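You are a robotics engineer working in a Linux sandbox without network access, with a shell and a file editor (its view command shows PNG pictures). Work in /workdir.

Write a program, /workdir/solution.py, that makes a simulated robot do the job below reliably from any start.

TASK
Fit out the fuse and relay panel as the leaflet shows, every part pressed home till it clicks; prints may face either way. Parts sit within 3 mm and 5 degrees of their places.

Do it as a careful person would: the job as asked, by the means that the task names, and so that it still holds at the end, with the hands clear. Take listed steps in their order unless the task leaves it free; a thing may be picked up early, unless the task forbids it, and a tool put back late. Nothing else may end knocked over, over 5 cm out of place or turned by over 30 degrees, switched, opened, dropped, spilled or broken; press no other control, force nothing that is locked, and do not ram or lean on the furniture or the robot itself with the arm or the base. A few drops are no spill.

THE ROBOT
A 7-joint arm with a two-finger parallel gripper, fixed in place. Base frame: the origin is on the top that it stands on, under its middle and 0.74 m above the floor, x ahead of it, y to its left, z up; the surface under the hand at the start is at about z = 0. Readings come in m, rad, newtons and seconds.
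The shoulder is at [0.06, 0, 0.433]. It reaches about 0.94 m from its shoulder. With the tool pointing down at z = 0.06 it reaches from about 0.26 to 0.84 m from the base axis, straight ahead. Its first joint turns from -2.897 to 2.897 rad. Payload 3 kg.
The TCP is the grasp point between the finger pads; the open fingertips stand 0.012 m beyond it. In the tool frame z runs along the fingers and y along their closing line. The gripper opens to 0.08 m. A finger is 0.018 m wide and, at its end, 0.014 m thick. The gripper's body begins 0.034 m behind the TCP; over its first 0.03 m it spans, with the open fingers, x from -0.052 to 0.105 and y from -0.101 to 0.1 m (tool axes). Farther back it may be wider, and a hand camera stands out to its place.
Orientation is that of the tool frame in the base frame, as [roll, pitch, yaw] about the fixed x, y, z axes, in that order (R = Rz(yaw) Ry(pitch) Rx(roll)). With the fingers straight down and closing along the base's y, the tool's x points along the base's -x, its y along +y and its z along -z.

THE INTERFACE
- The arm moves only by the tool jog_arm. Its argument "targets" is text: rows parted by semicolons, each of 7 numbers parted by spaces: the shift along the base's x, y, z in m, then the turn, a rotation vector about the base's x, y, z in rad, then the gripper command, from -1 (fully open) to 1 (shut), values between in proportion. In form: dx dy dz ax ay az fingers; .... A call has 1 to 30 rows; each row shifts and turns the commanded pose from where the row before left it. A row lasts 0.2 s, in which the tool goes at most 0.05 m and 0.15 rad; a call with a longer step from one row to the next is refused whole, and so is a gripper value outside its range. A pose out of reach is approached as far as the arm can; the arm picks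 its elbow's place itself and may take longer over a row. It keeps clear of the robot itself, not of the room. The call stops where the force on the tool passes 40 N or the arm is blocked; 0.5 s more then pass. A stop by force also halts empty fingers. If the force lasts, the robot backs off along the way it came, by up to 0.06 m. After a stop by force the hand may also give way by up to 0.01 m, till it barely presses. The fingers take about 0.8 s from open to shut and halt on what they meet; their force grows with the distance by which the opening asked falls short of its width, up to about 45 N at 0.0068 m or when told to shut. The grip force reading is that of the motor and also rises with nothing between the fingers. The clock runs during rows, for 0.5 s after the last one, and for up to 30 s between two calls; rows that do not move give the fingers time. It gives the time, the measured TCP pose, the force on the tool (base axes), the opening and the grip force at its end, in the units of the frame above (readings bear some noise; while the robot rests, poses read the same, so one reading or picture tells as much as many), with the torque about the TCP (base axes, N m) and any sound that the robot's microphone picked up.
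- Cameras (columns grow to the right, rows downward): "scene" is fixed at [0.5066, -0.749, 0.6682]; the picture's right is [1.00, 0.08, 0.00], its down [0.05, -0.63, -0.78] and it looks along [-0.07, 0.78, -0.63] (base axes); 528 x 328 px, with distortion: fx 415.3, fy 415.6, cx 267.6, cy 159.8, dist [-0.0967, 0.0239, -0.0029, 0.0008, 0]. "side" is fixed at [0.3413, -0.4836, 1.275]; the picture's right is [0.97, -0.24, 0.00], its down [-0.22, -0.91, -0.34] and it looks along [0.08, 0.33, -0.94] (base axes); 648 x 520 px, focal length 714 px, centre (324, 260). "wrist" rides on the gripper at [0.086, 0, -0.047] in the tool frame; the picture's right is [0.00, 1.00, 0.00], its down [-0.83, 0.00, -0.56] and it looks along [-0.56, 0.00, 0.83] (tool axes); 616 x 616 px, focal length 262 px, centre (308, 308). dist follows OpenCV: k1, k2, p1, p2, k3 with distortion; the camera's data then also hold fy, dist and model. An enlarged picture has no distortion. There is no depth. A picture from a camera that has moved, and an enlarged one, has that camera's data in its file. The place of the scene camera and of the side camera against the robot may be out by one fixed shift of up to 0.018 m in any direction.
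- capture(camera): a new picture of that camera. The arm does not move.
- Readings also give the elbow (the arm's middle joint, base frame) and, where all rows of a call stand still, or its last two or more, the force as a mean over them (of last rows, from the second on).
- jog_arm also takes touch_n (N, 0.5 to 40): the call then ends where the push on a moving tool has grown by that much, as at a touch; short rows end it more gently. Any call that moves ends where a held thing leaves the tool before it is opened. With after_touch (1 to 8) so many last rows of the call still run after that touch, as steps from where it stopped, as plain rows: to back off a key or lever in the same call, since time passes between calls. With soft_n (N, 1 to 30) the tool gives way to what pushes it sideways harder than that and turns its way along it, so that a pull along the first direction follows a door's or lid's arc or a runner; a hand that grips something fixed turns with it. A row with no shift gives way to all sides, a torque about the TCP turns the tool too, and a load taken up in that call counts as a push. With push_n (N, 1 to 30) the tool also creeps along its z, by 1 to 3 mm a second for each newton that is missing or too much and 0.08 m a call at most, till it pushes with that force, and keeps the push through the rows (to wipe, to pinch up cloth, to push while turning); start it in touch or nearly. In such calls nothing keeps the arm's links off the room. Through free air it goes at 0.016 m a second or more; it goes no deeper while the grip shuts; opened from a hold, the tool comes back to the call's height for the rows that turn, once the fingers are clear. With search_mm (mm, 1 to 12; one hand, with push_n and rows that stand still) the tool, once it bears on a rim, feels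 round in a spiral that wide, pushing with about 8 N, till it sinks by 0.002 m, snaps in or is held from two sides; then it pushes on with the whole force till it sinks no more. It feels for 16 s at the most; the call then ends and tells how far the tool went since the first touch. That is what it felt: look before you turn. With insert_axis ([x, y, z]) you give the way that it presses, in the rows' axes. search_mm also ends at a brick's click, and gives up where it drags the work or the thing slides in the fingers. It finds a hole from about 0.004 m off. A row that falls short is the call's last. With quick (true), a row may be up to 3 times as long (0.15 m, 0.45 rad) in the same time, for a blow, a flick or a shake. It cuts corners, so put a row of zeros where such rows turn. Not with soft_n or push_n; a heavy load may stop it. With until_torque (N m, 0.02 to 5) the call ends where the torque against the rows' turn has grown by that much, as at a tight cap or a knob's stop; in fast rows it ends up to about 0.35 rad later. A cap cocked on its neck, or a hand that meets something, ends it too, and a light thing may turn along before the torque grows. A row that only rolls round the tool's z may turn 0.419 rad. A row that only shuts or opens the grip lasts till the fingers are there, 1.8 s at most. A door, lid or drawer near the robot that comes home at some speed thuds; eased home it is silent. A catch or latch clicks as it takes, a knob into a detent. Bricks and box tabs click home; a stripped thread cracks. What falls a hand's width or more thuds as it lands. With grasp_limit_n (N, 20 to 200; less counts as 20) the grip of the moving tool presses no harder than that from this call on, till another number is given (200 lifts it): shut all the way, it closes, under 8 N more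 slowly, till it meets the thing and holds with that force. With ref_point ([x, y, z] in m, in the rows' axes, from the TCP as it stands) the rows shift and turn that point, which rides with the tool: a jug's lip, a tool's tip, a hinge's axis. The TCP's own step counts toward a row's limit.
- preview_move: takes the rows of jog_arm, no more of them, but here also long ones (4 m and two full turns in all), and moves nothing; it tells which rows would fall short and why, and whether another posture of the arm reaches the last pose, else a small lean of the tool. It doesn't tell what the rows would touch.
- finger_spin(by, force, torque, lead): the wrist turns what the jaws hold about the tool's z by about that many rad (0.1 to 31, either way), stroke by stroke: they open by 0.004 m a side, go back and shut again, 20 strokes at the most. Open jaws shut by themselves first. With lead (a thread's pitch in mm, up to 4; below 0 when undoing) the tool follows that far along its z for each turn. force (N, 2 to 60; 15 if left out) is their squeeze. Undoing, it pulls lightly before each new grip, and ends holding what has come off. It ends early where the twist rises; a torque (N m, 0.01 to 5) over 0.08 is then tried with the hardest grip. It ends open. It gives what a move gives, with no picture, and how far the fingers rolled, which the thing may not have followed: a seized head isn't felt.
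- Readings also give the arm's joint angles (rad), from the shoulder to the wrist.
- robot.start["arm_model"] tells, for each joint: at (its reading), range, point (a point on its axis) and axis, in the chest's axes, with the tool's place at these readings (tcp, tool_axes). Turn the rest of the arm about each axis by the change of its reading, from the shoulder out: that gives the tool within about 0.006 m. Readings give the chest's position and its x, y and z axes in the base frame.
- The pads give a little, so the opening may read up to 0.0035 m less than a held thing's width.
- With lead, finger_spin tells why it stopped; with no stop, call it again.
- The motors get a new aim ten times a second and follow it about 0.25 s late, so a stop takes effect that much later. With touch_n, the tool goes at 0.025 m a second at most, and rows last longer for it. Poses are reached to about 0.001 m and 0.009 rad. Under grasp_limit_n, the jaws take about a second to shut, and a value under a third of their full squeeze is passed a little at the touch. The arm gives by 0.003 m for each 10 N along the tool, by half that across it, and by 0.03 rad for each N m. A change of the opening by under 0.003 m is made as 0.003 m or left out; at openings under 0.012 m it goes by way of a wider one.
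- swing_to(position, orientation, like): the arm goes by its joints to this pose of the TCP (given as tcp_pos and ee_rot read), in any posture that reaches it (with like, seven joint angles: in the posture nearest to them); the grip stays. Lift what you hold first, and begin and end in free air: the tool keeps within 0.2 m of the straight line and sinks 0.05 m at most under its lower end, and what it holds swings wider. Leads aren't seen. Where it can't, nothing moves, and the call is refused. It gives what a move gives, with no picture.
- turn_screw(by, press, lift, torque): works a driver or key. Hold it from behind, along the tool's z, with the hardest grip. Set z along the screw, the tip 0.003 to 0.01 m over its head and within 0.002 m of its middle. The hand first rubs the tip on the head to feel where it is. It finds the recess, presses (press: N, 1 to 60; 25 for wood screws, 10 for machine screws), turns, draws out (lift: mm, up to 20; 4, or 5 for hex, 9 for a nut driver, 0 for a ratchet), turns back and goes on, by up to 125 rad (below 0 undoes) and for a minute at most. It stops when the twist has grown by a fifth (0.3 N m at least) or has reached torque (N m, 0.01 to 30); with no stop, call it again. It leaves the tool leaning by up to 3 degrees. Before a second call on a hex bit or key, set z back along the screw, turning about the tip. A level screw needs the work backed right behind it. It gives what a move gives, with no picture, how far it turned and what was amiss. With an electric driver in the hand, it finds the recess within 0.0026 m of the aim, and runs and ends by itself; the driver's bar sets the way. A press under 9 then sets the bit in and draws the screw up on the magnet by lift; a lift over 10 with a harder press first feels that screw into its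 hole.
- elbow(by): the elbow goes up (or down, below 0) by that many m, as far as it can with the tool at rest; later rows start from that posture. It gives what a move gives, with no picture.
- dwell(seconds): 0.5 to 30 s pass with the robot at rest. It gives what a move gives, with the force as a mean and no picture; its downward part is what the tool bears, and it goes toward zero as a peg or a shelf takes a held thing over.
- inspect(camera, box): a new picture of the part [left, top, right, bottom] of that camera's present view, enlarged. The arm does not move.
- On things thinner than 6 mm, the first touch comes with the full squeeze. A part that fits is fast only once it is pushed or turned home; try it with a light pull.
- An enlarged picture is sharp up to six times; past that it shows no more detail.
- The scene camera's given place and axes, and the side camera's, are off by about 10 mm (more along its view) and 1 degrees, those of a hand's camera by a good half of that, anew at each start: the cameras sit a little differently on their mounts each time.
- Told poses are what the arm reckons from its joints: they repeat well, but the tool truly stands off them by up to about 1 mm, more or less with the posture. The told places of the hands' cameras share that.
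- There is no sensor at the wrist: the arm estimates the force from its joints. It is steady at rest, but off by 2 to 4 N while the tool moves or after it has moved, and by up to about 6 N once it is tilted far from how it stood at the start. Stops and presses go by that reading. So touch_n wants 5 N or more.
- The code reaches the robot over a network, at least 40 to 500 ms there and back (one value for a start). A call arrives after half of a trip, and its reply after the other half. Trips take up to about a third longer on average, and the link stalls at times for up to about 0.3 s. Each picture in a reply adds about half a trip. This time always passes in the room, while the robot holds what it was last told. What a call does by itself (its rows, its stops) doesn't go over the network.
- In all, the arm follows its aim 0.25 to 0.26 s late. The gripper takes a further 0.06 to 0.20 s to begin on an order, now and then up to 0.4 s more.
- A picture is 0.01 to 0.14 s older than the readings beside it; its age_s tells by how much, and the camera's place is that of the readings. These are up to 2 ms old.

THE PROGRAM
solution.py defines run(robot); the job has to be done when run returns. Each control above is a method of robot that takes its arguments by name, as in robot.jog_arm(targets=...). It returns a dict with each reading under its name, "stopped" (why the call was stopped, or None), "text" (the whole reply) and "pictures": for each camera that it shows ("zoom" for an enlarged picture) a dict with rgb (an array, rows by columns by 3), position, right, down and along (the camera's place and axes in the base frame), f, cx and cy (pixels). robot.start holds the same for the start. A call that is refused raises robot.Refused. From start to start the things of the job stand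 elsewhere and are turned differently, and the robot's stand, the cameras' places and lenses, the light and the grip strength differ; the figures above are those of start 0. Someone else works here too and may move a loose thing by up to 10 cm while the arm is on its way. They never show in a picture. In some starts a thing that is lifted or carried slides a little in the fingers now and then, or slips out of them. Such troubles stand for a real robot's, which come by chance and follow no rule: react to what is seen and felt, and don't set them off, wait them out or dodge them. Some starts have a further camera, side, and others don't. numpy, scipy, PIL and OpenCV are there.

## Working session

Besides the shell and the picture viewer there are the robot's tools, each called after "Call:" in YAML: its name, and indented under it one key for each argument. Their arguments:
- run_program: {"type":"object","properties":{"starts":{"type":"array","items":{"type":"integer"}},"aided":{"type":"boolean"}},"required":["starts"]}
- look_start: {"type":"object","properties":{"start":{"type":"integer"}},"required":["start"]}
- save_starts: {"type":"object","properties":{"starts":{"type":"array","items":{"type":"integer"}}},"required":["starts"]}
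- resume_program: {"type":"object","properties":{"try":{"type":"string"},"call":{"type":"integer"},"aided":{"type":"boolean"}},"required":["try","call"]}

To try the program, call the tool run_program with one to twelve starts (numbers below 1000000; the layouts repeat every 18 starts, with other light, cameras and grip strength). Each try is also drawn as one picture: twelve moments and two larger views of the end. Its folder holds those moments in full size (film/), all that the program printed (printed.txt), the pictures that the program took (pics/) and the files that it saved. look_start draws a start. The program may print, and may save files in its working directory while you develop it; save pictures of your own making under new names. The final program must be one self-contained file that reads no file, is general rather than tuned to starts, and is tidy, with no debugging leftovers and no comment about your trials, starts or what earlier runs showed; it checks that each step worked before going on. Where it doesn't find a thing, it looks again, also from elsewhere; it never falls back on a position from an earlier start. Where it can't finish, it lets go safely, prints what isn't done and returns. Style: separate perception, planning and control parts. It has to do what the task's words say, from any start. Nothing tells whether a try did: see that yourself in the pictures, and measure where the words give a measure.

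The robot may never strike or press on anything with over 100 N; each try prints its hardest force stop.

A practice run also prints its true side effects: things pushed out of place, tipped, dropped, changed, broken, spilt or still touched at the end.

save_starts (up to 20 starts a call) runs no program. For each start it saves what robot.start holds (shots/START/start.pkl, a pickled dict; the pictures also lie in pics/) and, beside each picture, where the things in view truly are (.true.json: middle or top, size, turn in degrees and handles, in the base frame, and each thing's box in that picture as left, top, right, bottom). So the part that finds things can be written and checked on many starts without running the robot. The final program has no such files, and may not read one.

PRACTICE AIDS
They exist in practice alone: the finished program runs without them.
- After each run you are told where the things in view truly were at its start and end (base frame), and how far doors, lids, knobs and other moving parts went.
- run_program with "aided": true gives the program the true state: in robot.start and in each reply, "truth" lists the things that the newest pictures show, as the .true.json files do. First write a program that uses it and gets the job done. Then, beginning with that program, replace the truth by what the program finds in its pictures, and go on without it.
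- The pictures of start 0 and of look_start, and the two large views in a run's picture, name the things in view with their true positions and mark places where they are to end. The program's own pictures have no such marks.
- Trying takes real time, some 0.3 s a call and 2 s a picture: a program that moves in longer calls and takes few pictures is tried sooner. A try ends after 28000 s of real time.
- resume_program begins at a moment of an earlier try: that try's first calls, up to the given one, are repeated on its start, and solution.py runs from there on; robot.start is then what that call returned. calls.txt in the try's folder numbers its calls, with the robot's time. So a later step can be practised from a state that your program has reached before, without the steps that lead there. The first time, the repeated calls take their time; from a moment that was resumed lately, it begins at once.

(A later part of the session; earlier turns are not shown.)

```bash
cd /workdir; cat dev/src/60_holds.py; cat dev/t_plan.py
```

```text
# ======================================================================================
# Planning: how to take a part and where to put it
# ======================================================================================

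PAD = np.array([(x, 0, z) for x in np.arange(-8.4, 9, 1.2) for z in np.arange(-5.4, 12, 1.2)]) * MM
PAD_CELL = (1.2 * MM) ** 2
MARGIN = 0.6 * MM
LET_GO = 4 * MM
HOVER = 0.11


def lean_of(tool):
    return np.arctan2(norm(tool[:2, 2]), -tool[2, 2])


def hand_at_work(opening, width):
    return PALM.grown(3 * MM) + fingers(opening, width)


def grasps(shape, frame, closing, lean, step):
    """Tool poses in a part's frame that close along one of its axes, and the cost of each.

    The tool comes from above and leans so that its camera rises.
    """
    down = unit(-frame[2, :3] * (1 - np.abs(closing)))
    ahead = np.cross(closing, down)
    axes = np.transpose([ahead * np.cos(lean) - down * np.sin(lean), closing, down * np.cos(lean) + ahead * np.sin(lean)])
    corners = shape.body.corners().reshape(-1, 3) - shape.middle
    half, bottom = (corners @ ahead).max(), (corners @ down).max()
    offsets = np.arange(-1, 1, step / (min(half, 25 * MM) + 15 * MM)) * (min(half, 25 * MM) + 15 * MM)
    heights = np.array([0.8, 1.6, 3, 4.5, 6, 9, 13, 19, 27]) * MM
    depths = bottom - heights[heights < 2 * bottom] - 9 * MM * abs(np.sin(lean)) - 12 * MM * np.cos(lean)
    places = (offsets[:, None, None] * ahead + depths[:, None] * down).reshape(-1, 3) + shape.middle
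    if closing[2]:
        places[:, 2] = (shape.corners[:, 2].min() + shape.corners[:, 2].max()) / 2
    pads = places[:, None] + PAD @ axes.T
    centre, halves = shape.bearing(closing)
    bears = np.all((np.abs(pads - centre) < halves) | (closing != 0), axis=2)
    area = bears.sum(axis=1) * PAD_CELL
    lever = np.abs(np.sum((pads - shape.middle) @ ahead * bears, axis=1)) / np.maximum(bears.sum(axis=1), 1)
    enough = area >= (0.55 * 4 * halves[0] * halves[1] if closing[2] else 10 * MM ** 2)
    costs = 12 * MM / np.sqrt(area + 1e-9) + 25 * lever
    return pose(places[enough], axes), costs[enough]


class Hold:
    """A grasp on a part: the tool's pose in the part's frame and where it takes it, and the part's goal."""

    def __init__(self, local, tool, width, opening, goal, cost):
        self.local, self.tool, self.width, self.opening, self.goal, self.cost = local, tool, width, opening, goal, cost
        self.take = self.leave = None


class Approach:
    """A straight way to a pose of the tool, from a posture in free air."""

    def __init__(self, tool, hover, joints, cost):
        self.tool, self.hover, self.joints, self.cost = tool, hover, joints, cost


def approaches(arm, tools, hand, obstacles, joints_now, upright=False):
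    """The best approach to each of the tool poses, or None: from above or else along the tool."""
    found = [None] * len(tools)
    index, joints = arm.postures(tools)
    for extra, backs in ((0, Z + 0 * tools[:, :3, 2]), (0.5, -tools[:, :3, 2]))[:1 if upright else 2]:
        way = pose(backs[:, None] * np.array([0, 0.1, 0.25, 0.45, 0.7, 1])[:, None] * HOVER) @ tools[:, None]
        gaps = obstacles.clearance(hand, way.reshape(-1, 4, 4)).reshape(len(tools), -1)
        free = ((gaps.min(axis=1) > 0) & (gaps[:, -1] > 0.008))[index]
        if not free.any():
            continue
        lows = joints[free]
        highs, reached = arm.solve(way[index[free], -1], lows)
        reached &= np.minimum(arm.clearance(lows, obstacles), arm.clearance(highs, obstacles)) > 0.008
        costs = (extra + 0.5 * np.maximum(arm.strain(lows), arm.strain(highs))
                 + 0.1 * norm(highs - joints_now, axis=1) + 0.5 * np.maximum(np.abs(highs - lows).max(axis=1) - 0.5, 0))
        for n, high, cost in zip(index[free][reached], highs[reached], costs[reached]):
            if found[n] is None or cost < found[n].cost:
                found[n] = Approach(tools[n], way[n, -1], high, cost)
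    return found


class Planner:
    """Finds holds that the hand and the arm have room for, both where a part lies and at its goal."""

    def __init__(self, arm, bench):
        self.arm, self.bench = arm, bench

    def holds(self, kind, frame, closing, leans, goals, here, there, step, as_if=None):
        """The best hold for each lean and goal; as_if is the pose that the part takes as the fingers close."""
        shape, as_if = kind.shape, frame if as_if is None else as_if
        corners = apply(frame, shape.corners) @ as_if[:3, :3] @ closing
        width, found = np.ptp(corners), []
        here = here.near(frame[:3, 3], 0.2)
        for lean in leans:
            local, costs = grasps(shape, as_if, closing, lean, step)
            if not len(local):
                continue
            gaps = [here.clearance(hand_at_work(width + play, width), as_if @ local, 0.005) for play in (7 * MM, 4 * MM)]
            costs = costs + 0.4 * (gaps[0] < MARGIN)
            costs[(gaps[1] < MARGIN) | (shape.solid.clearance(PALM, local) < 3 * MM)] = np.inf
            for goal in goals:
                if not np.isfinite(costs.min()) or lean_of(goal @ local[0]) > 56 * DEG:
                    continue
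                room = there.near(goal[:3, 3], 0.2).clearance(hand_at_work(width + LET_GO, width), goal @ local, 0.005)
                total = np.where(room < MARGIN, np.inf, costs)
                n = total.argmin()
                if np.isfinite(total[n]):
                    opening = width + (7 * MM if gaps[0][n] >= MARGIN else 4 * MM)
                    found.append(Hold(local[n], as_if @ local[n], width, opening, goal, total[n]))
        return found

    def reachable(self, holds, here, joints):
        """Those of the holds that the arm can take, cheapest first."""
        for opening in {hold.opening for hold in holds}:
            some = [hold for hold in holds if hold.opening == opening]
            tools = np.array([hold.tool for hold in some])
            for hold, take in zip(some, approaches(self.arm, tools, hand_at_work(opening, opening), here, joints)):
                hold.take = take
        return sorted((hold for hold in holds if hold.take), key=lambda hold: hold.cost + hold.take.cost)

    def fitting_holds(self, kind, frame, here):
        """Holds in which a part can be turned upright and started in its place."""
        shape, start = kind.shape, pose(Z * kind.proud) @ self.bench.home(kind)
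        goals = [start @ turn(Z * yaw) for yaw in np.linspace(0, 2 * np.pi, 12 if shape is BUNG else 2, endpoint=False)]
        there = self.bench.obstacles(kind)
        if shape is COVER:
            leans = np.array([-15, 0, 15, 30, 45]) * DEG
            holds = [hold for closing in (Y, -Y) for hold in self.holds(kind, frame, closing, leans, goals, here, there, 5 * MM)]
            for hold in holds:
                hold.cost += 1.5 * lean_of(hold.local)
            return holds
        if np.abs(frame[2, :3] - np.round(frame[2, :3])).max() > 0.15 or abs(frame[2, 2]) > 0.5:
            return []
        closing = np.cross(np.round(frame[2, :3]), Z)
        return self.holds(kind, frame, closing, np.array([44, 47, 50, 52]) * DEG, goals, here, there, 1.0 * MM)

    def fit(self, kind, frame, joints):
        """The best hold that takes a part from a pose to its place; or None."""
        here = self.bench.obstacles(kind)
        holds = self.reachable(self.fitting_holds(kind, frame, here), here, joints)
        for hold in holds[:16]:
            hand = hand_at_work(hold.width, hold.width)
            hold.leave, = approaches(self.arm, (hold.goal @ hold.local)[None], hand, here, hold.take.joints, True)
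        return min((hold for hold in holds if hold.leave), default=None,
                   key=lambda hold: hold.cost + hold.take.cost + hold.leave.cost)

    def moving_holds(self, kind, frame, here, skews):
        """Holds in which a part can be laid flat on a bare table."""
        shape, table = kind.shape, self.bench.room()[:1]
        found = []
        for axis, skew in itertools.product(np.eye(3), skews):
            along = frame[:3, :3] @ axis
            if abs(along[2]) > 0.75 or np.ptp(shape.corners @ axis) > 0.07:
                continue
            slopes = {np.clip(np.arcsin(along[2]), -limit, limit) for limit in (25 * DEG, 10 * DEG)}
            for slope, side in itertools.product(slopes, (1, -1)):
                wanted = turn(Z * (heading(along) + skew))[:3, :3] @ [np.cos(slope), 0, np.sin(slope)]
                twist = swing_between(axis, wanted @ frame[:3, :3])
                as_if = moved(shape, frame, [0, 0, 0, *twist])
                level = moved(shape, as_if, [0, 0, 0, *swing_between(axis, (wanted * [1, 1, 0]) @ as_if[:3, :3])])
                rests_ = [laid(shape, level @ turn(axis * quarter * np.pi / 2), self.bench.panel[2, 3] + MM) for quarter in (0, 1, -1)]
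                goals = [rest for rest in rests_ if lies_well(shape, rest)]
                leans = np.array([-30, -15, 0, 15, 30, 42, 52]) * DEG
                for hold in self.holds(kind, frame, side * axis, leans, goals, here, table, 2.5 * MM, as_if):
                    hold.cost += 1.5 * axis[2] + 4 * norm(twist) + 0.7 * lean_of(hold.tool)
                    found.append(hold)
        return found

    def move(self, kind, joints, *without):
        """The best hold that takes a part to a free spot from which it can be fitted; or None."""
        frame, here = self.bench.parts[kind], self.bench.obstacles(kind, *without)
        for skews in ((0,), (-15 * DEG, 15 * DEG), (-30 * DEG, 30 * DEG)):
            for hold in self.reachable(self.moving_holds(kind, frame, here, skews), here, joints)[:6]:
                if self.choose_spot(kind, hold, here):
                    return hold
        return None

    def choose_spot(self, kind, hold, here):
        """Puts the goal of a hold where there is room to set the part down and to take it again."""
        shape, bench = kind.shape, self.bench
        rest = pose(-middle(shape, hold.goal) * [1, 1, 0]) @ hold.goal
        again = min(self.fitting_holds(kind, pose(-Z * MM) @ rest, bench.room()[:1]), key=lambda other: other.cost, default=None)
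        if again is None:
            return False
        places = np.array([bench.place(x, y) * [1, 1, 0] for x in np.arange(-0.3, 0.31, 0.05) for y in np.arange(-0.28, -0.1, 0.04)])
        spots = (pose(places)[:, None] @ turn(Z * np.arange(8)[:, None] * np.pi / 4) @ rest).reshape(-1, 4, 4)
        things = here[1:]
        hands = [(hand_at_work(one.opening, one.opening), spots @ one.local) for one in (hold, again)]
        room = np.min([things.clearance(shape.solid, spots) - 0.015] + [things.clearance(*hand) for hand in hands], axis=0)
        wrists = hands[1][1][:, :3, 3] - 0.2 * hands[1][1][:, :3, 2]
        costs = (8 * np.abs(norm(wrists[:, :2] - self.arm.shoulder[:2], axis=1) - 0.42)
                 + norm(spots[:, :2, 3] - hold.tool[:2, 3], axis=1)
                 + 0.3 * norm(difference(hands[0][1], hold.tool)[1], axis=1)
                 + 0.5 * norm(unit(hands[1][1][:, :2, 2]) - unit(spots[:, :2, 3]), axis=1))
        order = [n for n in np.argsort(costs) if room[n] > 0.01][:40]
        if not order:
            return False
        downs, ups = (approaches(self.arm, tools[order], hand, here, hold.take.joints, True) for hand, tools in hands)
        options = [(costs[n] + down.cost + up.cost, n, down) for n, down, up in zip(order, downs, ups) if down and up]
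        if options:
            _, n, hold.leave = min(options)
            hold.goal = spots[n]
        return bool(options)


def lies_well(shape, frame):
    """Whether a part rests on a face from which it can be fitted."""
    up = frame[2, :3]
    return up[2] > 0.9 if shape is COVER else abs(up[1]) > 0.9 if shape is FUSE else abs(up[2]) < 0.1
from sv import *
import multiprocessing as mp
cv2.setNumThreads(1)
def true_bench(i):
    b=bench_of(i)
    for k in KIT:
        r=FITS[i,k.name]; G=squared(k.shape,pose(-r['med']*MM+Z*b.panel[2,3])@r['G']); t=r['true']
        flat=laid(k.shape,G,0); low=apply(G,k.shape.corners)[:,2].min()-b.panel[2,3]
        if norm(difference(flat,G)[1])<5*DEG: G=laid(k.shape,G,b.panel[2,3]+(0.008 if low>0.005 else 0))
        b.parts[k]=G
    return b
def one(i):
    start=pickle.load(open(glob.glob(f'/workdir/runs/01[56]_start{i}/survey.pkl')[0],'rb'))['start']; arm=Arm(start); q=np.array(start['joint angles'])
    b=true_bench(i); P=Planner(arm,b); s='%2d'%i; t0=time.time(); notes=[]
    for k in KIT:
        h=P.fit(k,b.parts[k],q)
        if h: s+=' F%3.1f/%2.0f'%(h.cost+h.take.cost+h.leave.cost,lean_of(h.tool)/DEG)
        else:
            h=P.move(k,q)
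            if h:
                b.parts[k]=pose(-Z*MM)@h.goal; h2=P.fit(k,b.parts[k],q); s+=' M%3.1f%s'%(h.cost,'   ' if h2 else '!!!')
                if h.cost>2.8: notes.append((k.name,'closing',h.local[:3,1].round(),'lean %.0f'%(lean_of(h.tool)/DEG),round(h.cost,1)))
            else: s+=' -------'; notes.append((k.name,'NONE',(middle(k.shape,b.parts[k])*1000).round(),b.parts[k][2,:3].round(2)))
        b.parts[k]=b.home(k)
    return s+' %.0fs'%(time.time()-t0)+''.join('\n      '+' '.join(map(str,n)) for n in notes[:3])
if __name__=='__main__':
    with mp.Pool(2) as p:
        for r in p.imap(one,list(map(int,sys.argv[1:])) or range(18)): print(r,flush=True)
```

```bash
cd /workdir; cat dev/src/70_driver.py dev/src/75_looking.py dev/src/36_survey.py
```

```text
# ======================================================================================
# Control: the robot's calls
# ======================================================================================

class Trouble(Exception):
    """A step did not work out."""


class Driver:
    """Moves the robot and keeps its latest readings."""

    def __init__(self, robot):
        self.robot = robot
        self.mount = Mount()
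        self.command = -1.0
        self.clicks = 0
        self.note(robot.start)
        self.aim = self.tool
        self.mount.note(self.tool, View(robot.start['pictures']['wrist']).told)

    def note(self, reply):
        self.reply = reply
        self.tool = pose(reply['tcp_pos'], Rotation.from_euler('xyz', reply['ee_rot']).as_matrix())
        self.joints = np.array(reply['joint angles'])
        self.force = np.array(reply['ft_force'])
        self.opening = reply['grip_width']
        heard = [line for line in reply['text'].splitlines() if line.startswith('heard')]
        self.clicks += any('snap' in line or 'click' in line for line in heard)

    def swing(self, goal, joints):
        angles = Rotation.from_matrix(goal[:3, :3]).as_euler('xyz')
        try:
            self.note(self.robot.swing_to(position=goal[:3, 3].tolist(), orientation=angles.tolist(),
                                          like=joints.tolist()))
        except self.robot.Refused as refusal:
            raise Trouble(f'the arm refused a swing: {refusal}')
        if not self.settle(goal):
            raise Trouble('a swing was stopped')

    def glide(self, goal, step=0.025, **options):
        """Go straight to the goal, at most a step a row; tells whether the tool got there."""
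        shift, spin = difference(goal, self.aim)
        rows = int(np.ceil(max(norm(shift) / step, norm(spin) / 0.1, 1)))
        row = ' '.join(f'{value:.6f}' for value in (*shift / rows, *spin / rows, self.command))
        for done in range(0, rows, 30):
            self.note(self.robot.jog_arm(targets=';'.join([row] * min(30, rows - done)), **options))
            if self.reply['stopped']:
                break
        return self.settle(goal)

    def settle(self, goal):
        arrived = not self.reply['stopped'] and 'out of reach' not in self.reply['text']
        self.aim = goal if arrived else self.tool
        return arrived

    def grip(self, opening, limit=200):
        self.command = float(np.clip(1 - opening / 0.04, -1, 1))
        self.glide(self.aim, grasp_limit_n=limit)

    def look(self):
        return self.wrist_view(self.robot.capture(camera='wrist')['pictures']['wrist'])

    def zoom(self, place, radius):
        """An enlarged picture of a ball round a place."""
        whole = View(self.robot.start['pictures']['wrist'], self.mount)
        whole.told = self.tool @ self.mount.told()
        size = len(whole.rgb)
        local = apply(inv(whole.frame), place[None])[0]
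        half = np.clip(whole.focal[0] * radius * norm(local) / local[2] ** 2, size / 12, size / 2)
        column, row = np.clip(whole.project(place), half, size - half)
        box = [int(column - half), int(row - half), int(column - half) + int(2 * half), int(row - half) + int(2 * half)]
        return self.wrist_view(self.robot.inspect(camera='wrist', box=box)['pictures']['zoom'])

    def wrist_view(self, picture):
        view = View(picture, self.mount)
        self.mount.note(self.tool, view.told)
        view.tool, view.opening = view.told @ inv(self.mount.told()), self.opening
        return view
# ======================================================================================
# Control: getting about and looking
# ======================================================================================

UNEXPLORED = Boxes.spanning((200, 1300, -1300, 1300, 0, 285), (0, 200, 280, 1300, 0, 285), (0, 200, -1300, -220, 0, 285))


class Scout:
    """Takes the hand round the bench and keeps the knowledge of it up to date."""

    def __init__(self, driver, arm):
        self.driver, self.arm = driver, arm
        self.bench = Bench(spot_panel([View(picture) for picture in driver.reply['pictures'].values()]))
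        self.load = Boxes()

    def hand(self):
        return PALM + fingers(self.driver.opening) + self.load

    def travel(self, goal, joints, obstacles):
        way = self.arm.route(self.driver.joints, joints, self.hand(), obstacles)
        if way is None:
            raise Trouble('there is no clear way')
        for step in way[:-1]:
            self.driver.swing(self.arm.tools(step)[0], step)
        self.driver.swing(goal, joints)

    def visit(self, place, toward, distance, obstacles, roll=None, inertia=0.2):
        """Brings the camera to look at a place; tells whether it got there."""
        goals, costs = lookouts(place, unit(toward), distance, self.driver.mount.true(), self.bench.screens(), roll)
        for _ in range(3):
            choice = best_posture(self.arm, goals, costs, self.hand(), obstacles, self.driver.joints, inertia)
            if choice is None:
                break
            try:
                self.travel(*choice, obstacles)
                return True
            except Trouble:
                costs = costs + 3 * (norm(goals[:, :3] - choice[0][:3], axis=(1, 2)) < 1)
        return False

    def survey(self):
        driver, bench = self.driver, self.bench
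        driver.glide(pose(Z * max(0.36 - driver.tool[2, 3], 0)) @ driver.aim)
        self.orient_panel()
        wide, tiles = self.sweep(bench.room() + STAND + UNEXPLORED)
        self.place_large_things(wide, 0.02)
        self.calibrate()
        self.place_large_things(wide, 0.003)
        self.wide, self.tiles = wide, tiles

    def orient_panel(self):
        """Tells the panel's front from its back by its labels, looking again until they show."""
        driver, bench = self.driver, self.bench
        for roll in (None, 0, np.pi / 2, -np.pi / 2):
            if self.visit(bench.place(0, 0), Z, 0.43, STAND + UNEXPLORED, roll):
                yaws = np.concatenate([np.arange(-8, 9, 2), np.arange(172, 189, 2)]) * DEG
                panel, score = align_labels(driver.zoom(bench.place(0, 0), 0.17), bench.panel, 0.05, yaws)
                if score > 0.42:
                    bench.panel = panel
                    return
                bench.panel = spot_panel([driver.look()])
        raise Trouble('the panel was not found')

    def sweep(self, obstacles):
        """Wide pictures from over the whole bench, and enlarged ones that tile it."""
        wide, tiles = [], []
        for x, y in ((0, 0.06), (-0.26, 0.06), (-0.26, -0.16), (0, -0.16), (0.26, -0.16), (0.26, 0.06)):
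            if self.visit(self.bench.place(x, y), Z, 0.42, obstacles):
                wide.append(self.driver.look())
                for dx, dy in itertools.product((-0.1, 0.1), repeat=2):
                    tiles.append(self.driver.zoom(self.bench.place(x + dx, y + dy), 0.125))
        if len(wide) < 3:
            raise Trouble('the bench could not be looked over')
        return wide, tiles

    def mask(self, views, boxes, margin=0.003):
        for view in views:
            view.hide((fingers(view.opening) + PALM[:2]).grown(margin).at(view.tool) + boxes)

    def place_large_things(self, wide, margin):
        bench = self.bench
        self.mask(wide, STAND.grown(margin), margin)
        bench.table = table_hue(wide, bench.panel)
        bench.leaflet = find_leaflet(wide, bench.panel, bench.table)
        bench.tall = Boxes()
        self.mask(wide, bench.screens().grown(margin), margin)
        bench.boards = find_boards(wide, bench.panel, bench.table)
        self.mask(wide, (bench.screens() + bench.fixtures()).grown(margin), margin)
        bench.tall = find_tall_things(wide, bench.panel, bench.table, bench.depth())

    def calibrate(self):
        """Looks at the panel's labels from all sides to learn how the camera sits on the hand."""
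        bench = self.bench
        middle_of_deck = bench.place(0, -0.015, DECK)
        low_things = Boxes.spanning((-550, 550, -350, 350, 0, 50)).at(bench.panel)
        obstacles = bench.room() + STAND + bench.screens().grown(0.02)[len(STAND):] + low_things
        inward = heading(self.arm.shoulder - middle_of_deck)
        views = []
        for twist in (0, 0.7, -0.7):
            for x, y, distance, roll in ((0, 0, 0.19, 0), (0.6, -0.2, 0.2, 1.6), (0, -0.65, 0.3, 1.0),
                                         (0, -0.1, 0.33, -0.5), (-0.6, -0.2, 0.2, -1.6), (0, -0.6, 0.18, -2.5)):
                if self.visit(middle_of_deck, bench.panel[:3, :3] @ [x, y, 1], distance, obstacles, inward + roll + twist):
                    views.append(self.driver.zoom(middle_of_deck, 0.11))
            panel, misfit = calibrate(views, bench.panel, self.driver.mount)
            self.cal = views, misfit
            if misfit < 0.2 * MM:
                bench.panel = panel
                return
        raise Trouble('the camera could not be calibrated')
# ======================================================================================
# Perception: the survey of the bench
# ======================================================================================

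ZONE = (0.45, 0.32)
LEVEL = (0.05, 0.05, 0.001, 0.002, 0.002, 0.2)


def table_hue(views, panel):
    seen = [tones.reshape(-1, 3) for _, tones in level_tones(views, Grid(panel @ pose(-Y * 0.08), 0.4, 0.2, 0.005))]
    return np.nanmedian(np.concatenate(seen), axis=0)[1:]


def find_leaflet(views, panel, table):
    """The leaflet stands behind the panel: a wide stretch without the table's hue."""
    grid = Grid(panel @ pose((0, 0.22, 0)), 0.5, 0.14, 0.004)
    paper = level_evidence(views, grid, Strangeness(table))[..., 2]

    def pattern(x, y):
        return [region((np.abs(x) < 0.2) & (y > 0) & (y < 0.03))
                - region((np.abs(x) < 0.2) & (y < 0) & (y > -0.03))
                - 0.5 * region((np.abs(np.abs(x) - 0.24) < 0.02) & (np.abs(y - 0.01) < 0.01))]

    frame, score = best_match(grid, [paper], pattern, 0.27, np.arange(-30, 31, 2) * DEG)
    if score < 0.3:
        return None
    return fit_pose(PAGE, Strangeness(table), frame, views, Boxes(), (0.025, 0.012, 0.005), LEVEL)[1]


def holder_contrast(board, frame, views, grey):
    """By how much more edges show on a board's holders than between them."""
    grid = Grid(frame @ pose(Z * board.size[2]), 0.08, 0.065, 0.0015)
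    edges = norm(level_evidence(views, grid, grey)[..., :2], axis=2)
    away = board.solid[1:].at(frame).distances(grid.points).min(axis=2)
    return edges[away < 0.001].mean() - edges[away > 0.005].mean()


def find_boards(views, panel, table):
    """The poses of the two boards that the parts came on."""
    grey = Likeness(GREY, table)
    fits = []
    for _, rough in face_matches(BOARDS[0].size, grey, views, panel, ZONE, 0.008, 0.004, 6):
        rough[2, 3] = panel[2, 3]
        if norm(rough[:2, 3] - panel[:2, 3]) > 0.12:
            for (n, board), yaw in itertools.product(enumerate(BOARDS), (0, np.pi)):
                score, frame = fit_pose(board, grey, rough @ turn(Z * yaw), views, Boxes(), (0.01, 0.004), LEVEL)
                fits.append((score + holder_contrast(board, frame, views, grey), frame, n))
    boards = {}
    for score, frame, n in sorted(fits, key=lambda fit: -fit[0]):
        if score > 0.4 and n not in boards and all(norm(frame[:2, 3] - at[:2, 3]) > 0.12 for at in boards.values()):
            boards[n] = frame
    return boards


def hue_spots(kind, likeness, views, zone, halves, count):
    """The middles of the most marked patches of a part's hue and size."""
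    grid = Grid(pose(Z * (0.6 * kind.shape.size.min() + 0.004)) @ zone, *halves, 0.002)
    total = np.zeros(grid.points.shape[:2] + (2,), np.float32)
    for window, tones in level_tones(views, grid):
        hue = likeness(tones)
        total[window] += np.dstack([np.nan_to_num(hue), np.isfinite(hue)])
    hue, size = total[..., 0] / np.maximum(total[..., 1], 1), kind.shape.size.max() / grid.step
    patches = blur(hue, 0.22 * size) - blur(hue, 0.7 * size)
    peaks = np.argwhere((patches == ndimage.maximum_filter(patches, int(size))) & (patches > 0.02))
    peaks = peaks[np.argsort(-patches[tuple(peaks.T)])][:count]
    return grid.place(peaks[:, ::-1]) * [1, 1, 0] + Z * zone[2, 3]


def candidates(kind, table, views, zone, halves, fixtures):
    """Poses within a zone at which a part may lie, best first, with their scores."""
    shape, likeness = kind.shape, Likeness(kind.hue, table)
    step = np.clip(shape.size.max() / 15, 1.0 * MM, 2.2 * MM)
    floors = zone[2, 3] + np.array([0, 0.008])
    if likeness.vivid or shape is FUSE:
        reach = [0.008 + 0.2 * shape.size.max()] * 2
        rough = [pair for spot in hue_spots(kind, likeness, views, zone, halves, 4 if likeness.vivid else 20)
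                 for pair in rough_poses(shape, likeness, views, pose(spot), reach, floors, step, 2)]
    else:
        rough = rough_poses(shape, likeness, views, zone, halves, floors, step, 25)
    rough = [(score, frame) for score, frame in sorted(rough, key=lambda pair: -pair[0])
             if fixtures.clearance(shape.body, frame[None])[0] > -0.0085]
    fits = []
    for score, frame in rough[:8 if likeness.vivid else 16]:
        for spin in reversals(shape, frame):
            fit, fitted = fit_pose(shape, likeness, moved(shape, frame, [0, 0, 0, *spin]), views, fixtures.grown(-MM), (6 * MM, 3 * MM))
            fits.append((fit, fitted, score, fixtures.clearance(shape.body, fitted[None])[0]))
    return sorted(fits, key=lambda fit: -fit[0] * fit[2])


def pinpoint(kind, table, views, guess, floor, blockers):
    """The best fit of a part in close pictures of the place where it is thought to lie."""
    shape, likeness = kind.shape, Likeness(kind.hue, table)
    step = np.clip(shape.size.max() / 25, 0.7 * MM, 2 * MM)
    rough = rough_poses(shape, likeness, views, pose(middle(shape, guess)), [0.012] * 2,
                        floor + np.array([0, 0.008]), step, 2)
    seeds = [guess] + [frame for _, frame in rough[:4] if not alike(shape, frame, guess)][:3]
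    return locate(shape, likeness, seeds, views, blockers)
```

```bash
cd /workdir; cat dev/src/34_fit.py dev/src/32_scene.py
```

```text
# ======================================================================================
# Perception: fitting a part to pictures
# ======================================================================================

TONE_WEIGHTS = np.array([1.0, 1.0, 0.7], np.float32)


class Likeness:
    """Tells how well tones go with a hue, which glare may wash out toward grey."""

    def __init__(self, hue, table):
        self.hue, self.table = np.array(hue, float), table
        self.vivid = norm(self.hue - GREY) > 0.4

    def __call__(self, tones):
        u, v = tones[..., 1] - self.table[0], tones[..., 2] - self.table[1]
        du, dv = self.hue - GREY
        along = ((u - GREY[0]) * du + (v - GREY[1]) * dv) / (du * du + dv * dv + 1e-6)
        along = np.clip(along, np.clip(0.4 / (np.hypot(du, dv) + 1e-6), 0.35, 0.8), 1.4)
        miss = (u - GREY[0] - along * du) ** 2 + (v - GREY[1] - along * dv) ** 2
        near = np.exp(-miss / (2 * (0.045 + 0.13 * along * np.hypot(du, dv)) ** 2))
        return near * (1 - 0.85 * np.exp(-(u * u + v * v) / (2 * 0.055 ** 2)))


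class Strangeness:
    """Tells how far tones are from having the table's hue."""

    vivid = False

    def __init__(self, table):
        self.table = table

    def __call__(self, tones):
        return np.clip(norm(tones[..., 1:] - self.table, axis=-1) / 0.04 - 0.9, 0, 1)


def level_tones(views, grid):
    """For each view that takes in some of a grid: that window of the grid and the tones there."""
    for view in views:
        window = view.window(grid)
        if window is not None:
            points = grid.points[window]
            yield window, view.tones(view.project(points), 0.6 * grid.step / view.pixel_size(points.mean(axis=(0, 1))))


def level_evidence(views, grid, likeness):
    """What the views agree on at a grid's level: the lie of edges (as a doubled angle) and the hue."""
    total = np.zeros(grid.points.shape[:2] + (4,), np.float32)
    for window, tones in level_tones(views, grid):
        dx, dy = (cv2.Sobel(tones, -1, *order, scale=1 / 8) * TONE_WEIGHTS for order in ((1, 0), (0, 1)))
        xx, yy, xy = (np.einsum('ijk,ijk->ij', *pair) for pair in ((dx, dx), (dy, dy), (dx, dy)))
        strength = xx + yy + 0.025 ** 2
        layers = np.dstack([(xx - yy) / strength, 2 * xy / strength, likeness(tones), np.ones_like(xx)])
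        total[window] += np.where(np.isfinite(strength + tones[..., 0])[..., None], layers, 0)
    return total[..., :3] / np.maximum(total[..., 3:], 1)


def face_template(sides, yaw, step, reach):
    """Weights for the layers of level_evidence that answer to a rectangle."""
    cells = np.arange(-reach, reach + 1, dtype=np.float32) * step
    x = cells * np.cos(yaw) + cells[:, None] * np.sin(yaw)
    y = cells[:, None] * np.cos(yaw) - cells * np.sin(yaw)
    x, y = np.abs(x) - sides[0] / 2, np.abs(y) - sides[1] / 2
    beyond = np.maximum(x, y)
    rim = region(np.maximum(1 - np.abs(beyond) / (1.3 * step), 0)) * np.sign(x - y)
    hue = region(beyond < 0) - 0.7 * region((beyond > 2 * step) & (beyond < 5 * step))
    return np.dstack([rim * np.cos(2 * yaw), rim * np.sin(2 * yaw), 0.7 * hue]).astype(np.float32)


def rests(shape):
    """The ways in which a shape may lie, as turns, with a quarter turn and its head up or down."""
    if shape is COVER:
        return [np.eye(4)]
    lying = [turn(X * np.pi / 2), turn(Y * np.pi / 2)]
    return lying[:1 if shape in (BUNG, FUSE) else 2] + [turn(X * np.pi)]


def face_matches(sides, likeness, views, zone, halves, level, step, count):
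    """The best level poses of a rectangle within a zone, with their scores; no two of them alike."""
    cells = int(norm(sides[:2]) / 2 / step) + 6
    yaws = np.linspace(0, np.pi, int(np.clip(max(sides[:2]) / step, 16, 60)), endpoint=False)
    grid = Grid(pose(Z * (level - zone[2, 3])) @ zone, *(np.array(halves) + cells * step), step)
    evidence = level_evidence(views, grid, likeness)
    scores = np.array([cv2.matchTemplate(evidence, face_template(sides, yaw, step, cells), cv2.TM_CCORR)
                       for yaw in yaws])
    found, apart = [], int(0.6 * max(sides[:2]) / step)
    for _ in range(count):
        n, row, column = np.unravel_index(scores.argmax(), scores.shape)
        frame = pose(grid.place((column + cells, row + cells)), zone[:3, :3]) @ turn(Z * yaws[n])
        found.append((scores[n, row, column], frame))
        scores[np.abs(wrapped(2 * (yaws - yaws[n]))) < 1.8,
               max(row - apart, 0):row + apart, max(column - apart, 0):column + apart] = -1
    return found


def rough_poses(shape, likeness, views, zone, halves, floors, step, count):
    """Poses within a zone at which a top face of the shape shows, best first, with their scores."""
    found = []
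    for rest, floor in itertools.product(rests(shape), floors):
        sides = np.abs(rest[:3, :3]) @ shape.size
        top = sides[2] * (0.5 if shape is BUNG and rest[2, 2] > -0.5 else 1)
        for score, frame in face_matches(sides, likeness, views, zone, halves, floor + top, step, count):
            found.append((score, frame @ pose(Z * (sides[2] / 2 - top)) @ rest @ pose(-shape.middle)))
    found.sort(key=lambda pair: -pair[0])
    distinct = []
    for score, frame in found:
        if not any(alike(shape, frame, other) for _, other in distinct):
            distinct.append((score, frame))
    return distinct


def alike(shape, one, other):
    """Whether the shape's body takes up about the same room at two poses."""
    return (norm(middle(shape, one) - middle(shape, other)) < 0.5 * shape.size.max()
            and np.abs(np.sum(one[:3, :3] * other[:3, :3], axis=0)).min() > 0.85)


class Profiles:
    """How strongly the pictures show an edge, at offsets across each edge of a shape at a pose."""

    def __init__(self, shape, likeness, frame, views, blockers, reach):
        self.reach, self.step = reach, reach / 12
        wide = np.arange(-15, 16) * self.step
        views = [view for view in views if view.shows(apply(frame, shape.body.corners()[0]), Boxes()).any()]
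        rows, strengths, marks = [np.zeros((0, 6 + 2 * len(views)))], [np.zeros((0, 25))], [np.zeros((0, 2), bool)]
        for n, view in enumerate(views):
            edges = shape.edges(apply(inv(frame), view.eye[None])[0])
            shown = view.shows(apply(frame, edges[0]), blockers)
            if not shown.any():
                continue
            places, alongs, across, rim, pin = (item[shown] for item in edges)
            pixels, right, ahead = view.project(apply(frame, places + np.array([0 * across, across, alongs]) * MM))
            pixels = (pixels[:, None, None] + (right - pixels)[:, None, None] * wide[:, None] / MM
                      + (ahead - pixels)[:, None, None] * np.array([-0.6, 0, 0.6])[:, None, None])
            tones = view.tones(pixels, 0.6 * self.step / view.pixel_size(frame[:3, 3])).mean(axis=1)
            hue = likeness(tones)
            change = norm((tones[:, 4:-2] - tones[:, 2:-4]) * TONE_WEIGHTS, axis=2)
            inside, outside = hue[:, :-6], hue[:, 6:]
            fitting = np.where(pin[:, None], 1 - 0.8 * likeness.vivid * np.maximum(inside, outside),
                               np.where(rim[:, None], 0.15 + 0.85 * inside * (1 - 0.8 * likeness.vivid * outside),
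                                        0.1 + 0.5 * np.minimum(inside, outside)))
            strengths.append(np.nan_to_num(change / (change + 0.1) * fitting))
            seen_as = np.zeros((len(places), len(views), 2))
            seen_as[:, n] = across @ frame[:3, :3].T @ view.frame[:3, :2]
            rows.append(np.column_stack([across, np.cross(places - shape.middle, across),
                                         seen_as.reshape(len(places), -1)]))
            marks.append(np.column_stack([rim, pin]))
        self.rows, self.strengths = np.concatenate(rows), np.concatenate(strengths)
        self.rim, self.pin = np.concatenate(marks).T

    def search(self, spreads):
        """The small move of the shape that puts most of its edges on strong ones, by sampling."""
        chance = np.random.default_rng(0)
        mean, root = np.zeros(6), np.diag(spreads)
        starts = np.arange(len(self.rows)) * 25
        for _ in range(6):
            moves = mean + chance.normal(size=(150, 6)) @ root.T
            cells = np.clip(moves @ self.rows[:, :6].T / self.step + 12.5, 0, 24).astype(int)
            scores = self.strengths.ravel()[cells + starts].mean(axis=1) - 0.001 * np.sum((moves / spreads) ** 2, axis=1)
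            best = moves[np.argsort(scores)[-20:]]
            mean, root = best.mean(axis=0), np.linalg.cholesky(np.cov(best.T) + 0.15 * root @ root.T)
        return mean

    def peaks(self, expected, spread):
        """The offset and the strength of the best edge near the expected offset of each point."""
        level, offsets = self.strengths, np.arange(-11, 12) * self.step
        crest = (level[:, 1:-1] >= level[:, :-2]) & (level[:, 1:-1] > level[:, 2:])
        nearness = np.exp(-((offsets - expected[:, None]) / spread) ** 2 / 2)
        index, each = np.argmax(level[:, 1:-1] * crest * nearness, axis=1), np.arange(len(level))
        before, top, after = (level[each, index + k] for k in range(3))
        between = np.clip(0.5 * (after - before) / np.maximum(2 * top - before - after, 1e-6), -0.5, 0.5)
        return offsets[index] + between * self.step, top * crest[each, index]

    def polish(self, give):
        """The small move that puts the edges on their nearest peaks, and how well each then lies.

        Each camera may be a little off its place.
        """
        move = np.zeros(self.rows.shape[1])
        prior = np.diag(np.array([*give, *[0.3 * MM] * (len(move) - 6)]) ** -2.0)
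        for spread in np.array([0.4, 0.3, 0.25, 0.2]) * self.reach:
            offsets, strengths = self.peaks(self.rows @ move, spread)
            support = strengths / (1 + ((offsets - self.rows @ move) / spread) ** 2) ** 2
            weights = support / (0.4 * self.reach) ** 2
            move = np.linalg.solve(self.rows.T @ (self.rows * weights[:, None]) + prior,
                                   self.rows.T @ (weights * offsets))
        return move[:6], support

    def score(self, support):
        """Sums up how well the edges lie; the outline counts only as far as it shows on all sides."""
        def mean(among):
            return np.sum(support * among) / (among.sum() + 5)

        outline = self.rim & ~self.pin
        facing = np.concatenate([self.rows[:, :3], -self.rows[:, :3]], axis=1).argmax(axis=1)
        sides = [outline & (facing == n) for n in range(6)]
        weakest = sorted(mean(side) for side in sides if side.sum() > 0.04 * outline.sum())[:2]
        return (mean(outline) + sum(weakest) / 2) / 2 + 0.7 * mean(~self.rim & ~self.pin) + 0.5 * mean(self.pin)


def fit_pose(shape, likeness, frame, views, blockers, reaches, give=(5 * MM,) * 3 + (0.3,) * 3):
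    """The pose near a given one at which the shape's edges lie on those of the pictures, after its score.

    give tells how far the pose may be out along and about each of the shape's axes.
    """
    levers = np.array([1, 1, 1, *(norm(shape.size * (1 - np.eye(3)), axis=1) / 2)])
    for reach in reaches:
        profiles = Profiles(shape, likeness, frame, views, blockers, reach)
        if not len(profiles.rows):
            return 0, frame
        if reach > 1.5 * MM:
            move = profiles.search(np.minimum(0.35 * reach / levers, give))
            support = profiles.peaks(profiles.rows[:, :6] @ move, 0.15 * reach)
            support = support[1] / (1 + ((support[0] - profiles.rows[:, :6] @ move) / (0.15 * reach)) ** 2) ** 2
        else:
            move, support = profiles.polish(give)
        frame = moved(shape, frame, move)
    return profiles.score(support), frame


def best(fits):
    return max(fits, key=lambda fit: fit[0])


def reversals(shape, frame):
    """The turns, in a shape's own axes, that leave it as it lies or put it end for end."""
    return [0 * Z] if shape is COVER else [0 * Z, np.pi * (X if abs(frame[2, 0]) > 0.7 else Y)]


def locate(shape, likeness, seeds, views, blockers):
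    """The best fit from rough poses, which may be end for end, on the wrong side or propped up."""
    def fit(frame, spin, reaches):
        return fit_pose(shape, likeness, moved(shape, frame, [0, 0, 0, *spin]), views, blockers, reaches)

    fits = [fit(frame, spin, (5 * MM, 2.5 * MM)) for frame in seeds for spin in reversals(shape, frame)]
    fits.sort(key=lambda pair: -pair[0])
    for _, frame in fits[:2]:
        for axis in np.eye(3)[np.argsort(np.abs(frame[2, :3]))[:2]]:
            lean = 0.35 * 0.03 / max(norm(shape.size * (1 - axis)), 0.03)
            fits += [fit(frame, axis * lean * side, (5 * MM, 5 * MM, 2.5 * MM)) for side in (-1, 1)]
    _, frame = best(fits)
    square = shape is not BUNG and abs(shape.size[0] - shape.size[1]) < 4.5 * MM
    return best(fit(frame, spin, (4 * MM, 2 * MM, 1.2 * MM, 1.2 * MM))
                for spin in reversals(shape, frame) + [Z * np.pi / 2] * int(square))
# ======================================================================================
# Perception: the panel and the other large things
# ======================================================================================

def spot_panel(views):
    """The rough pose of the panel: a dark block on a light table, with the leaflet behind it."""
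    grid = Grid(pose((0.4, 0, 0.025)), 0.6, 0.9, 0.006)
    levels = []
    for view in views:
        level = view.sample(np.log(view.rgb.mean(axis=2) + 4), grid.points)
        levels.append(level - np.nanmedian(level))
    darkness = np.mean([np.nan_to_num(np.clip(-level, 0, 1.1), nan=0.4) for level in levels], axis=0)

    def pattern(x, y):
        inside = (np.abs(x) < 0.092) & (np.abs(y) < 0.05)
        beside = (np.abs(x) < 0.1) & (np.abs(np.abs(y) - 0.09) < 0.015)
        ends = (np.abs(np.abs(x) - 0.125) < 0.012) & (np.abs(y) < 0.06)
        return [region(inside) - 0.6 * region(beside) - 0.4 * region(ends)]

    frame, _ = best_match(grid, [darkness], pattern, 0.16, np.arange(0, 180, 5) * DEG)
    frame[2, 3] = 0
    return frame


def label_places():
    return np.column_stack([LABELS[:, :2], np.full(len(LABELS), DECK)])


def label_halves():
    return 1.75 * LABELS[:, 2:] + 0.6 * MM


def ink(view, grid):
    """Small bright marks on a dark ground, seen on a grid."""
    grey = view.sample(view.rgb.mean(axis=2), grid.points, outside=0)
    size = int(8 * MM / grid.step) | 1
    ground = cv2.morphologyEx(grey, cv2.MORPH_OPEN, np.ones((size, size), np.uint8))
    return grey - ground, ground


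def align_labels(view, panel, reach, yaws):
    """The pose near a rough one at which the labels show in a view, and how well they do."""
    grid = Grid(panel @ pose(Z * DECK), 0.1 + reach, 0.06 + reach, 0.8 * MM)
    marks, ground = ink(view, grid)
    evidence = np.clip(marks / (ground + 10), 0, 1.5) * (ground < 0.7 * np.median(view.rgb.mean(axis=2)) + 30)

    def pattern(x, y):
        offsets = np.abs(np.stack([x, y], axis=-1)[:, :, None] - LABELS[:, :2]) - label_halves()
        beyond = offsets.max(axis=3).min(axis=2)
        return [region(beyond < 0) - region((beyond > 0.8 * MM) & (beyond < 3 * MM))]

    frame, score = best_match(grid, [evidence], pattern, 0.105, yaws)
    return frame @ pose(-Z * DECK), score


def find_labels(view, panel, blockers):
    """The pixels of the labels in a view, given the panel within a few mm; nan where unseen."""
    pixels = np.full((len(LABELS), 2), np.nan)
    for n, (place, half) in enumerate(zip(label_places(), label_halves())):
        frame = panel @ pose(place)
        outline = apply(frame, CORNERS[::2] * [*half, 0])
        rays = outline[:, None] + unit(view.eye - outline)[:, None] * np.arange(2, 90, 2)[:, None] * MM
        seen = view.project(outline)
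        if seen.min() < 3 or seen.max() > len(view.rgb) - 4 or blockers.distances(rays).min() == 0:
            continue
        grid = Grid(frame, half[0] + 8 * MM, half[1] + 8 * MM, 0.2 * MM)
        marks, _ = ink(view, grid)
        local = apply(inv(frame), grid.points)[..., :2]
        filled = cv2.blur(marks, tuple((2 * half / grid.step).astype(int) | 1))
        middle = local.reshape(-1, 2)[np.argmax(filled * (np.abs(local).max(axis=2) < 4 * MM))]
        for _ in range(3):
            window = np.all(np.abs(local - middle) < half + 0.9 * MM, axis=2)
            weights = np.clip(marks[window] / (np.percentile(marks[window], 97) + 1) - 0.3, 1e-6, 0.5)
            middle = np.average(local[window], axis=0, weights=weights)
        spread = np.sqrt(np.average((local[window] - middle) ** 2, axis=0, weights=weights))
        if np.all(np.abs(spread - LABELS[n, 2:]) < 0.08 * LABELS[n, 2:] + 0.1 * MM):
            pixels[n] = view.project(apply(frame, np.array([[*middle, 0]])))[0]
    return pixels


def label_errors(view, pixels, panel, shake):
    """How far the labels seen lie from those of the panel, in mm at their distance.

    The camera is taken to stand off its place by shake (mm and mrad), which counts as an error too.
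    """
    local = apply(inv(nudged(view.frame, shake * MM)) @ panel, label_places())
    errors = (local[:, :2] / local[:, 2:] - (pixels - view.centre) / view.focal) * local[:, 2:] / MM
    return np.concatenate([errors[~np.isnan(pixels[:, 0])].ravel(), shake * [0.25, 0.25, 0.25, 0.1, 0.1, 0.1]])


def calibrate(views, panel, mount):
    """Finds the camera's error on its mount along with the panel's pose; gives that and the misfit."""
    def state(values):
        mount.error = nudged(np.eye(4), values[:6] * MM)
        return nudged(panel, np.array([*values[6:9], 0, 0, values[9]]) * MM)

    def errors(values):
        frame = state(values)
        shakes = values[10:].reshape(-1, 6)
        seen = [label_errors(view, pixels, frame, shake) for view, pixels, shake in zip(views, found, shakes)]
        return np.concatenate(seen + [values[:6] * 0.006, values[8:9] * 0.1])

    values = np.zeros(10 + 6 * len(views))
    rough = [align_labels(view, panel, 0.035, np.arange(-3, 4, 1.5) * DEG)[0] for view in views]
    for loss, scale in (('soft_l1', 1.0), ('cauchy', 0.15)):
        found = [find_labels(view, frame, PANEL.at(frame)) for view, frame in zip(views, rough)]
        values = least_squares(errors, values, loss=loss, f_scale=scale, ftol=1e-5).x
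        rough = [state(values)] * len(views)
    seen = sum(np.sum(~np.isnan(pixels[:, 0])) >= 6 for pixels in found)
    return rough[0], np.percentile(np.abs(errors(values)), 85) * MM if seen >= 4 else np.inf
```

```bash
cd /workdir; cat dev/sv.py dev/hooks.py dev/build.py; ls dev runs; cat dev/t_all.py
```

```text
import sys; sys.path.insert(0,'/workdir/dev')
from data import *
FITS=pickle.load(open('/workdir/dev/fits.pkl','rb'))
def unpack(p,m):
    v=View.__new__(View); v.rgb=cv2.imdecode(p['rgb'],1); v.told=p['told']; v.focal=p['focal']; v.centre=p['centre']; v.lens=None; v.mount=m; v.blurred={}; v.hidden=np.zeros(v.rgb.shape[:2],bool); v.tool=p['tool']; v.opening=p['opening']; return v
def survey(i):
    d=pickle.load(open(glob.glob(f'/workdir/runs/01[56]_start{i}/survey.pkl')[0],'rb')); m=Mount(); m.samples=[d['told']]; m.error=d['error']; d['mount']=m
    for k in ('wide','tiles','cal'): d[k]=[unpack(p,m) for p in d[k]]
    return d
def truths():
    if not os.path.exists('/workdir/dev/th.pkl'):
        out={}
        for i in range(18):
            d=pickle.load(open(path_of(i),'rb')); out[i]=truth_of(i,d)
        pickle.dump(out,open('/workdir/dev/th.pkl','wb'))
    return pickle.load(open('/workdir/dev/th.pkl','rb'))
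TH=truths()
def mask(views,boxes,margin=0.003):
    for view in views: view.hide((fingers(view.opening) + PALM[:2]).grown(margin).at(view.tool) + boxes)
def bench_of(i):
    l=pickle.load(open('/workdir/dev/large.pkl','rb'))[i]; b=Bench(l['panel']); b.table=l['table']; b.leaflet=l['leaflet']; b.boards=l['boards']; return b
import pickle, time, os, resource
LOG = open('log.txt', 'w'); T0 = time.time()
np.set_printoptions(suppress=True, linewidth=200, precision=4)
cv2.setNumThreads(1)
def log(*a): print('[%4.0f %4.0f]' % (time.time() - T0, time.process_time()), *a, file=LOG, flush=True)
def pack(v):
    return dict(rgb=cv2.imencode('.png', v.rgb)[1], told=v.told, focal=v.focal, centre=v.centre, tool=v.tool, opening=v.opening)
import sys,glob,os
def text(tail=None,skip=()):
    parts=[open(f).read().rstrip('\n') for f in sorted(glob.glob('/workdir/dev/src/*.py')) if not any(s in f for s in skip)]
    if tail: parts.append(open(tail).read().rstrip('\n'))
    return '\n\n\n'.join(parts)+'\n'
if __name__=='__main__':
    open('/workdir/dev/sol.py','w').write(text())
    if len(sys.argv)>1: open('/workdir/solution.py','w').write(text(None if sys.argv[1]=='final' else sys.argv[1]))
dev:
avg.pkl
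ba.py
ba0.pkl
ba18.pkl
ba36.pkl
build.py
cal.pkl
collect.py
collect2.py
data.py
exp_tip.py
explib.py
fits.pkl
fits2.pkl
hooks.py
kin0.py
large.pkl
mont.py
ortho.py
sol.py
src
sv.py
t_all.py
t_avg.py
t_cand.py
t_dims.py
t_fit.py
t_large.py
t_leaf.py
t_pad.py
t_plan.py
t_shake.py
t_stand.py
t_survey.py
th.pkl

runs:
002_start1
003_start0
004_start0
005_start0
006_start0
006_start18
006_start36
007_start0
008_start0
009_start0
010_start0
011_start0
012_start0
013_start1
013_start10
013_start11
013_start12
013_start2
013_start3
013_start4
013_start5
013_start6
013_start7
013_start8
013_start9
014_start13
014_start14
014_start15
014_start16
014_start17
015_start0
015_start1
015_start10
015_start11
015_start2
015_start3
015_start4
015_start5
015_start6
015_start7
015_start8
015_start9
016_start12
016_start13
016_start14
016_start15
016_start16
016_start17
017_start0
017_start18
from sv import *
import multiprocessing as mp
cv2.setNumThreads(1)
C={**pickle.load(open('/tmp/canda.pkl','rb')),**pickle.load(open('/tmp/candb.pkl','rb'))}
RIV={0:4,4:0,1:12,12:1,8:9,9:8,3:10,5:11,11:5,2:0,7:8,6:9,10:3}
def one(i):
    d=get(i); V=d['V']; table=table_hue([V[k] for k in V if k.startswith('mid')],d['panel']); res={}; b=bench_of(i)
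    for j,(kind,n) in enumerate(zip(KIT,TRUE)):
        views=[V[f'{n}/{k}'] for k in range(3) if f'{n}/{k}' in V]
        for v in views: v.opening=0.08
        mask(views,Boxes())
        t=TH[i][n]; ok=[x for x in C[i,kind.name] if x[4]<0.012]; guess=ok[0][1] if ok else FITS[i,kind.name]['G']; t0=time.time()
        blockers=(b.fixtures()+STAND).grown(-MM)
        sc,G=pinpoint(kind,table,views,guess,b.panel[2,3],blockers); dt=time.time()-t0
        o=KIT[RIV[j]]; g2=guess@pose(kind.shape.middle-o.shape.middle)
        sc2,G2=pinpoint(o,table,views,g2,b.panel[2,3],blockers)
        res[i,kind.name]=dict(G=G,sc=sc,riv=sc2,dt=dt,err=(centre_of(kind.shape,G)-t['centre'])/MM,tilt=np.degrees(np.arccos(G[2,2])),true=t,n=len(views),ims=[overlay(v,kind.shape,G,size=200) for v in views])
        for v in views: v.blurred={}
    med=np.median([r['err'] for r in res.values()],0)
    for r in res.values(): r['rel']=r['err']-med; r['med']=med
    return res
if __name__=='__main__':
    R={}
    with mp.Pool(2) as p:
        for r in p.map(one,range(18),1): R.update(r)
    ims=[];lab=[]
    for k,r in R.items():
        flip=r['G'][:3,2]@FITS[k]['G'][:3,2]<0.9
        if norm(r['rel'])>2 or abs(r['tilt']-r['true']['tilt'])>4 or flip:
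            print(k,r['n'],r['rel'].round(1),round(r['tilt'],1),r['true']['tilt'],np.round(r['sc'],2),'flip'*int(flip))
            ims+=r['ims']+[np.zeros((200,200,3))]*(3-r['n']); lab+=[str(k)]*3
    if ims: sheet(ims[:72],9,200,lab)
    for j,kind in enumerate(KIT):
        s=np.sort([R[i,kind.name]['sc'] for i in range(18)]); r=np.sort([R[i,kind.name]['riv'] for i in range(18)])
        print('%-15s'%kind.name,s[[0,1,9,-1]].round(2),'| as %-15s'%KIT[RIV[j]].name,r[[9,-2,-1]].round(2),'min ratio %.2f'%min(R[i,kind.name]['sc']/R[i,kind.name]['riv'] for i in range(18)),'%.1fs'%np.mean([R[i,kind.name]['dt'] for i in range(18)]))
    for r in R.values(): r.pop('ims')
    pickle.dump(R,open('fits2.pkl','wb'))
```

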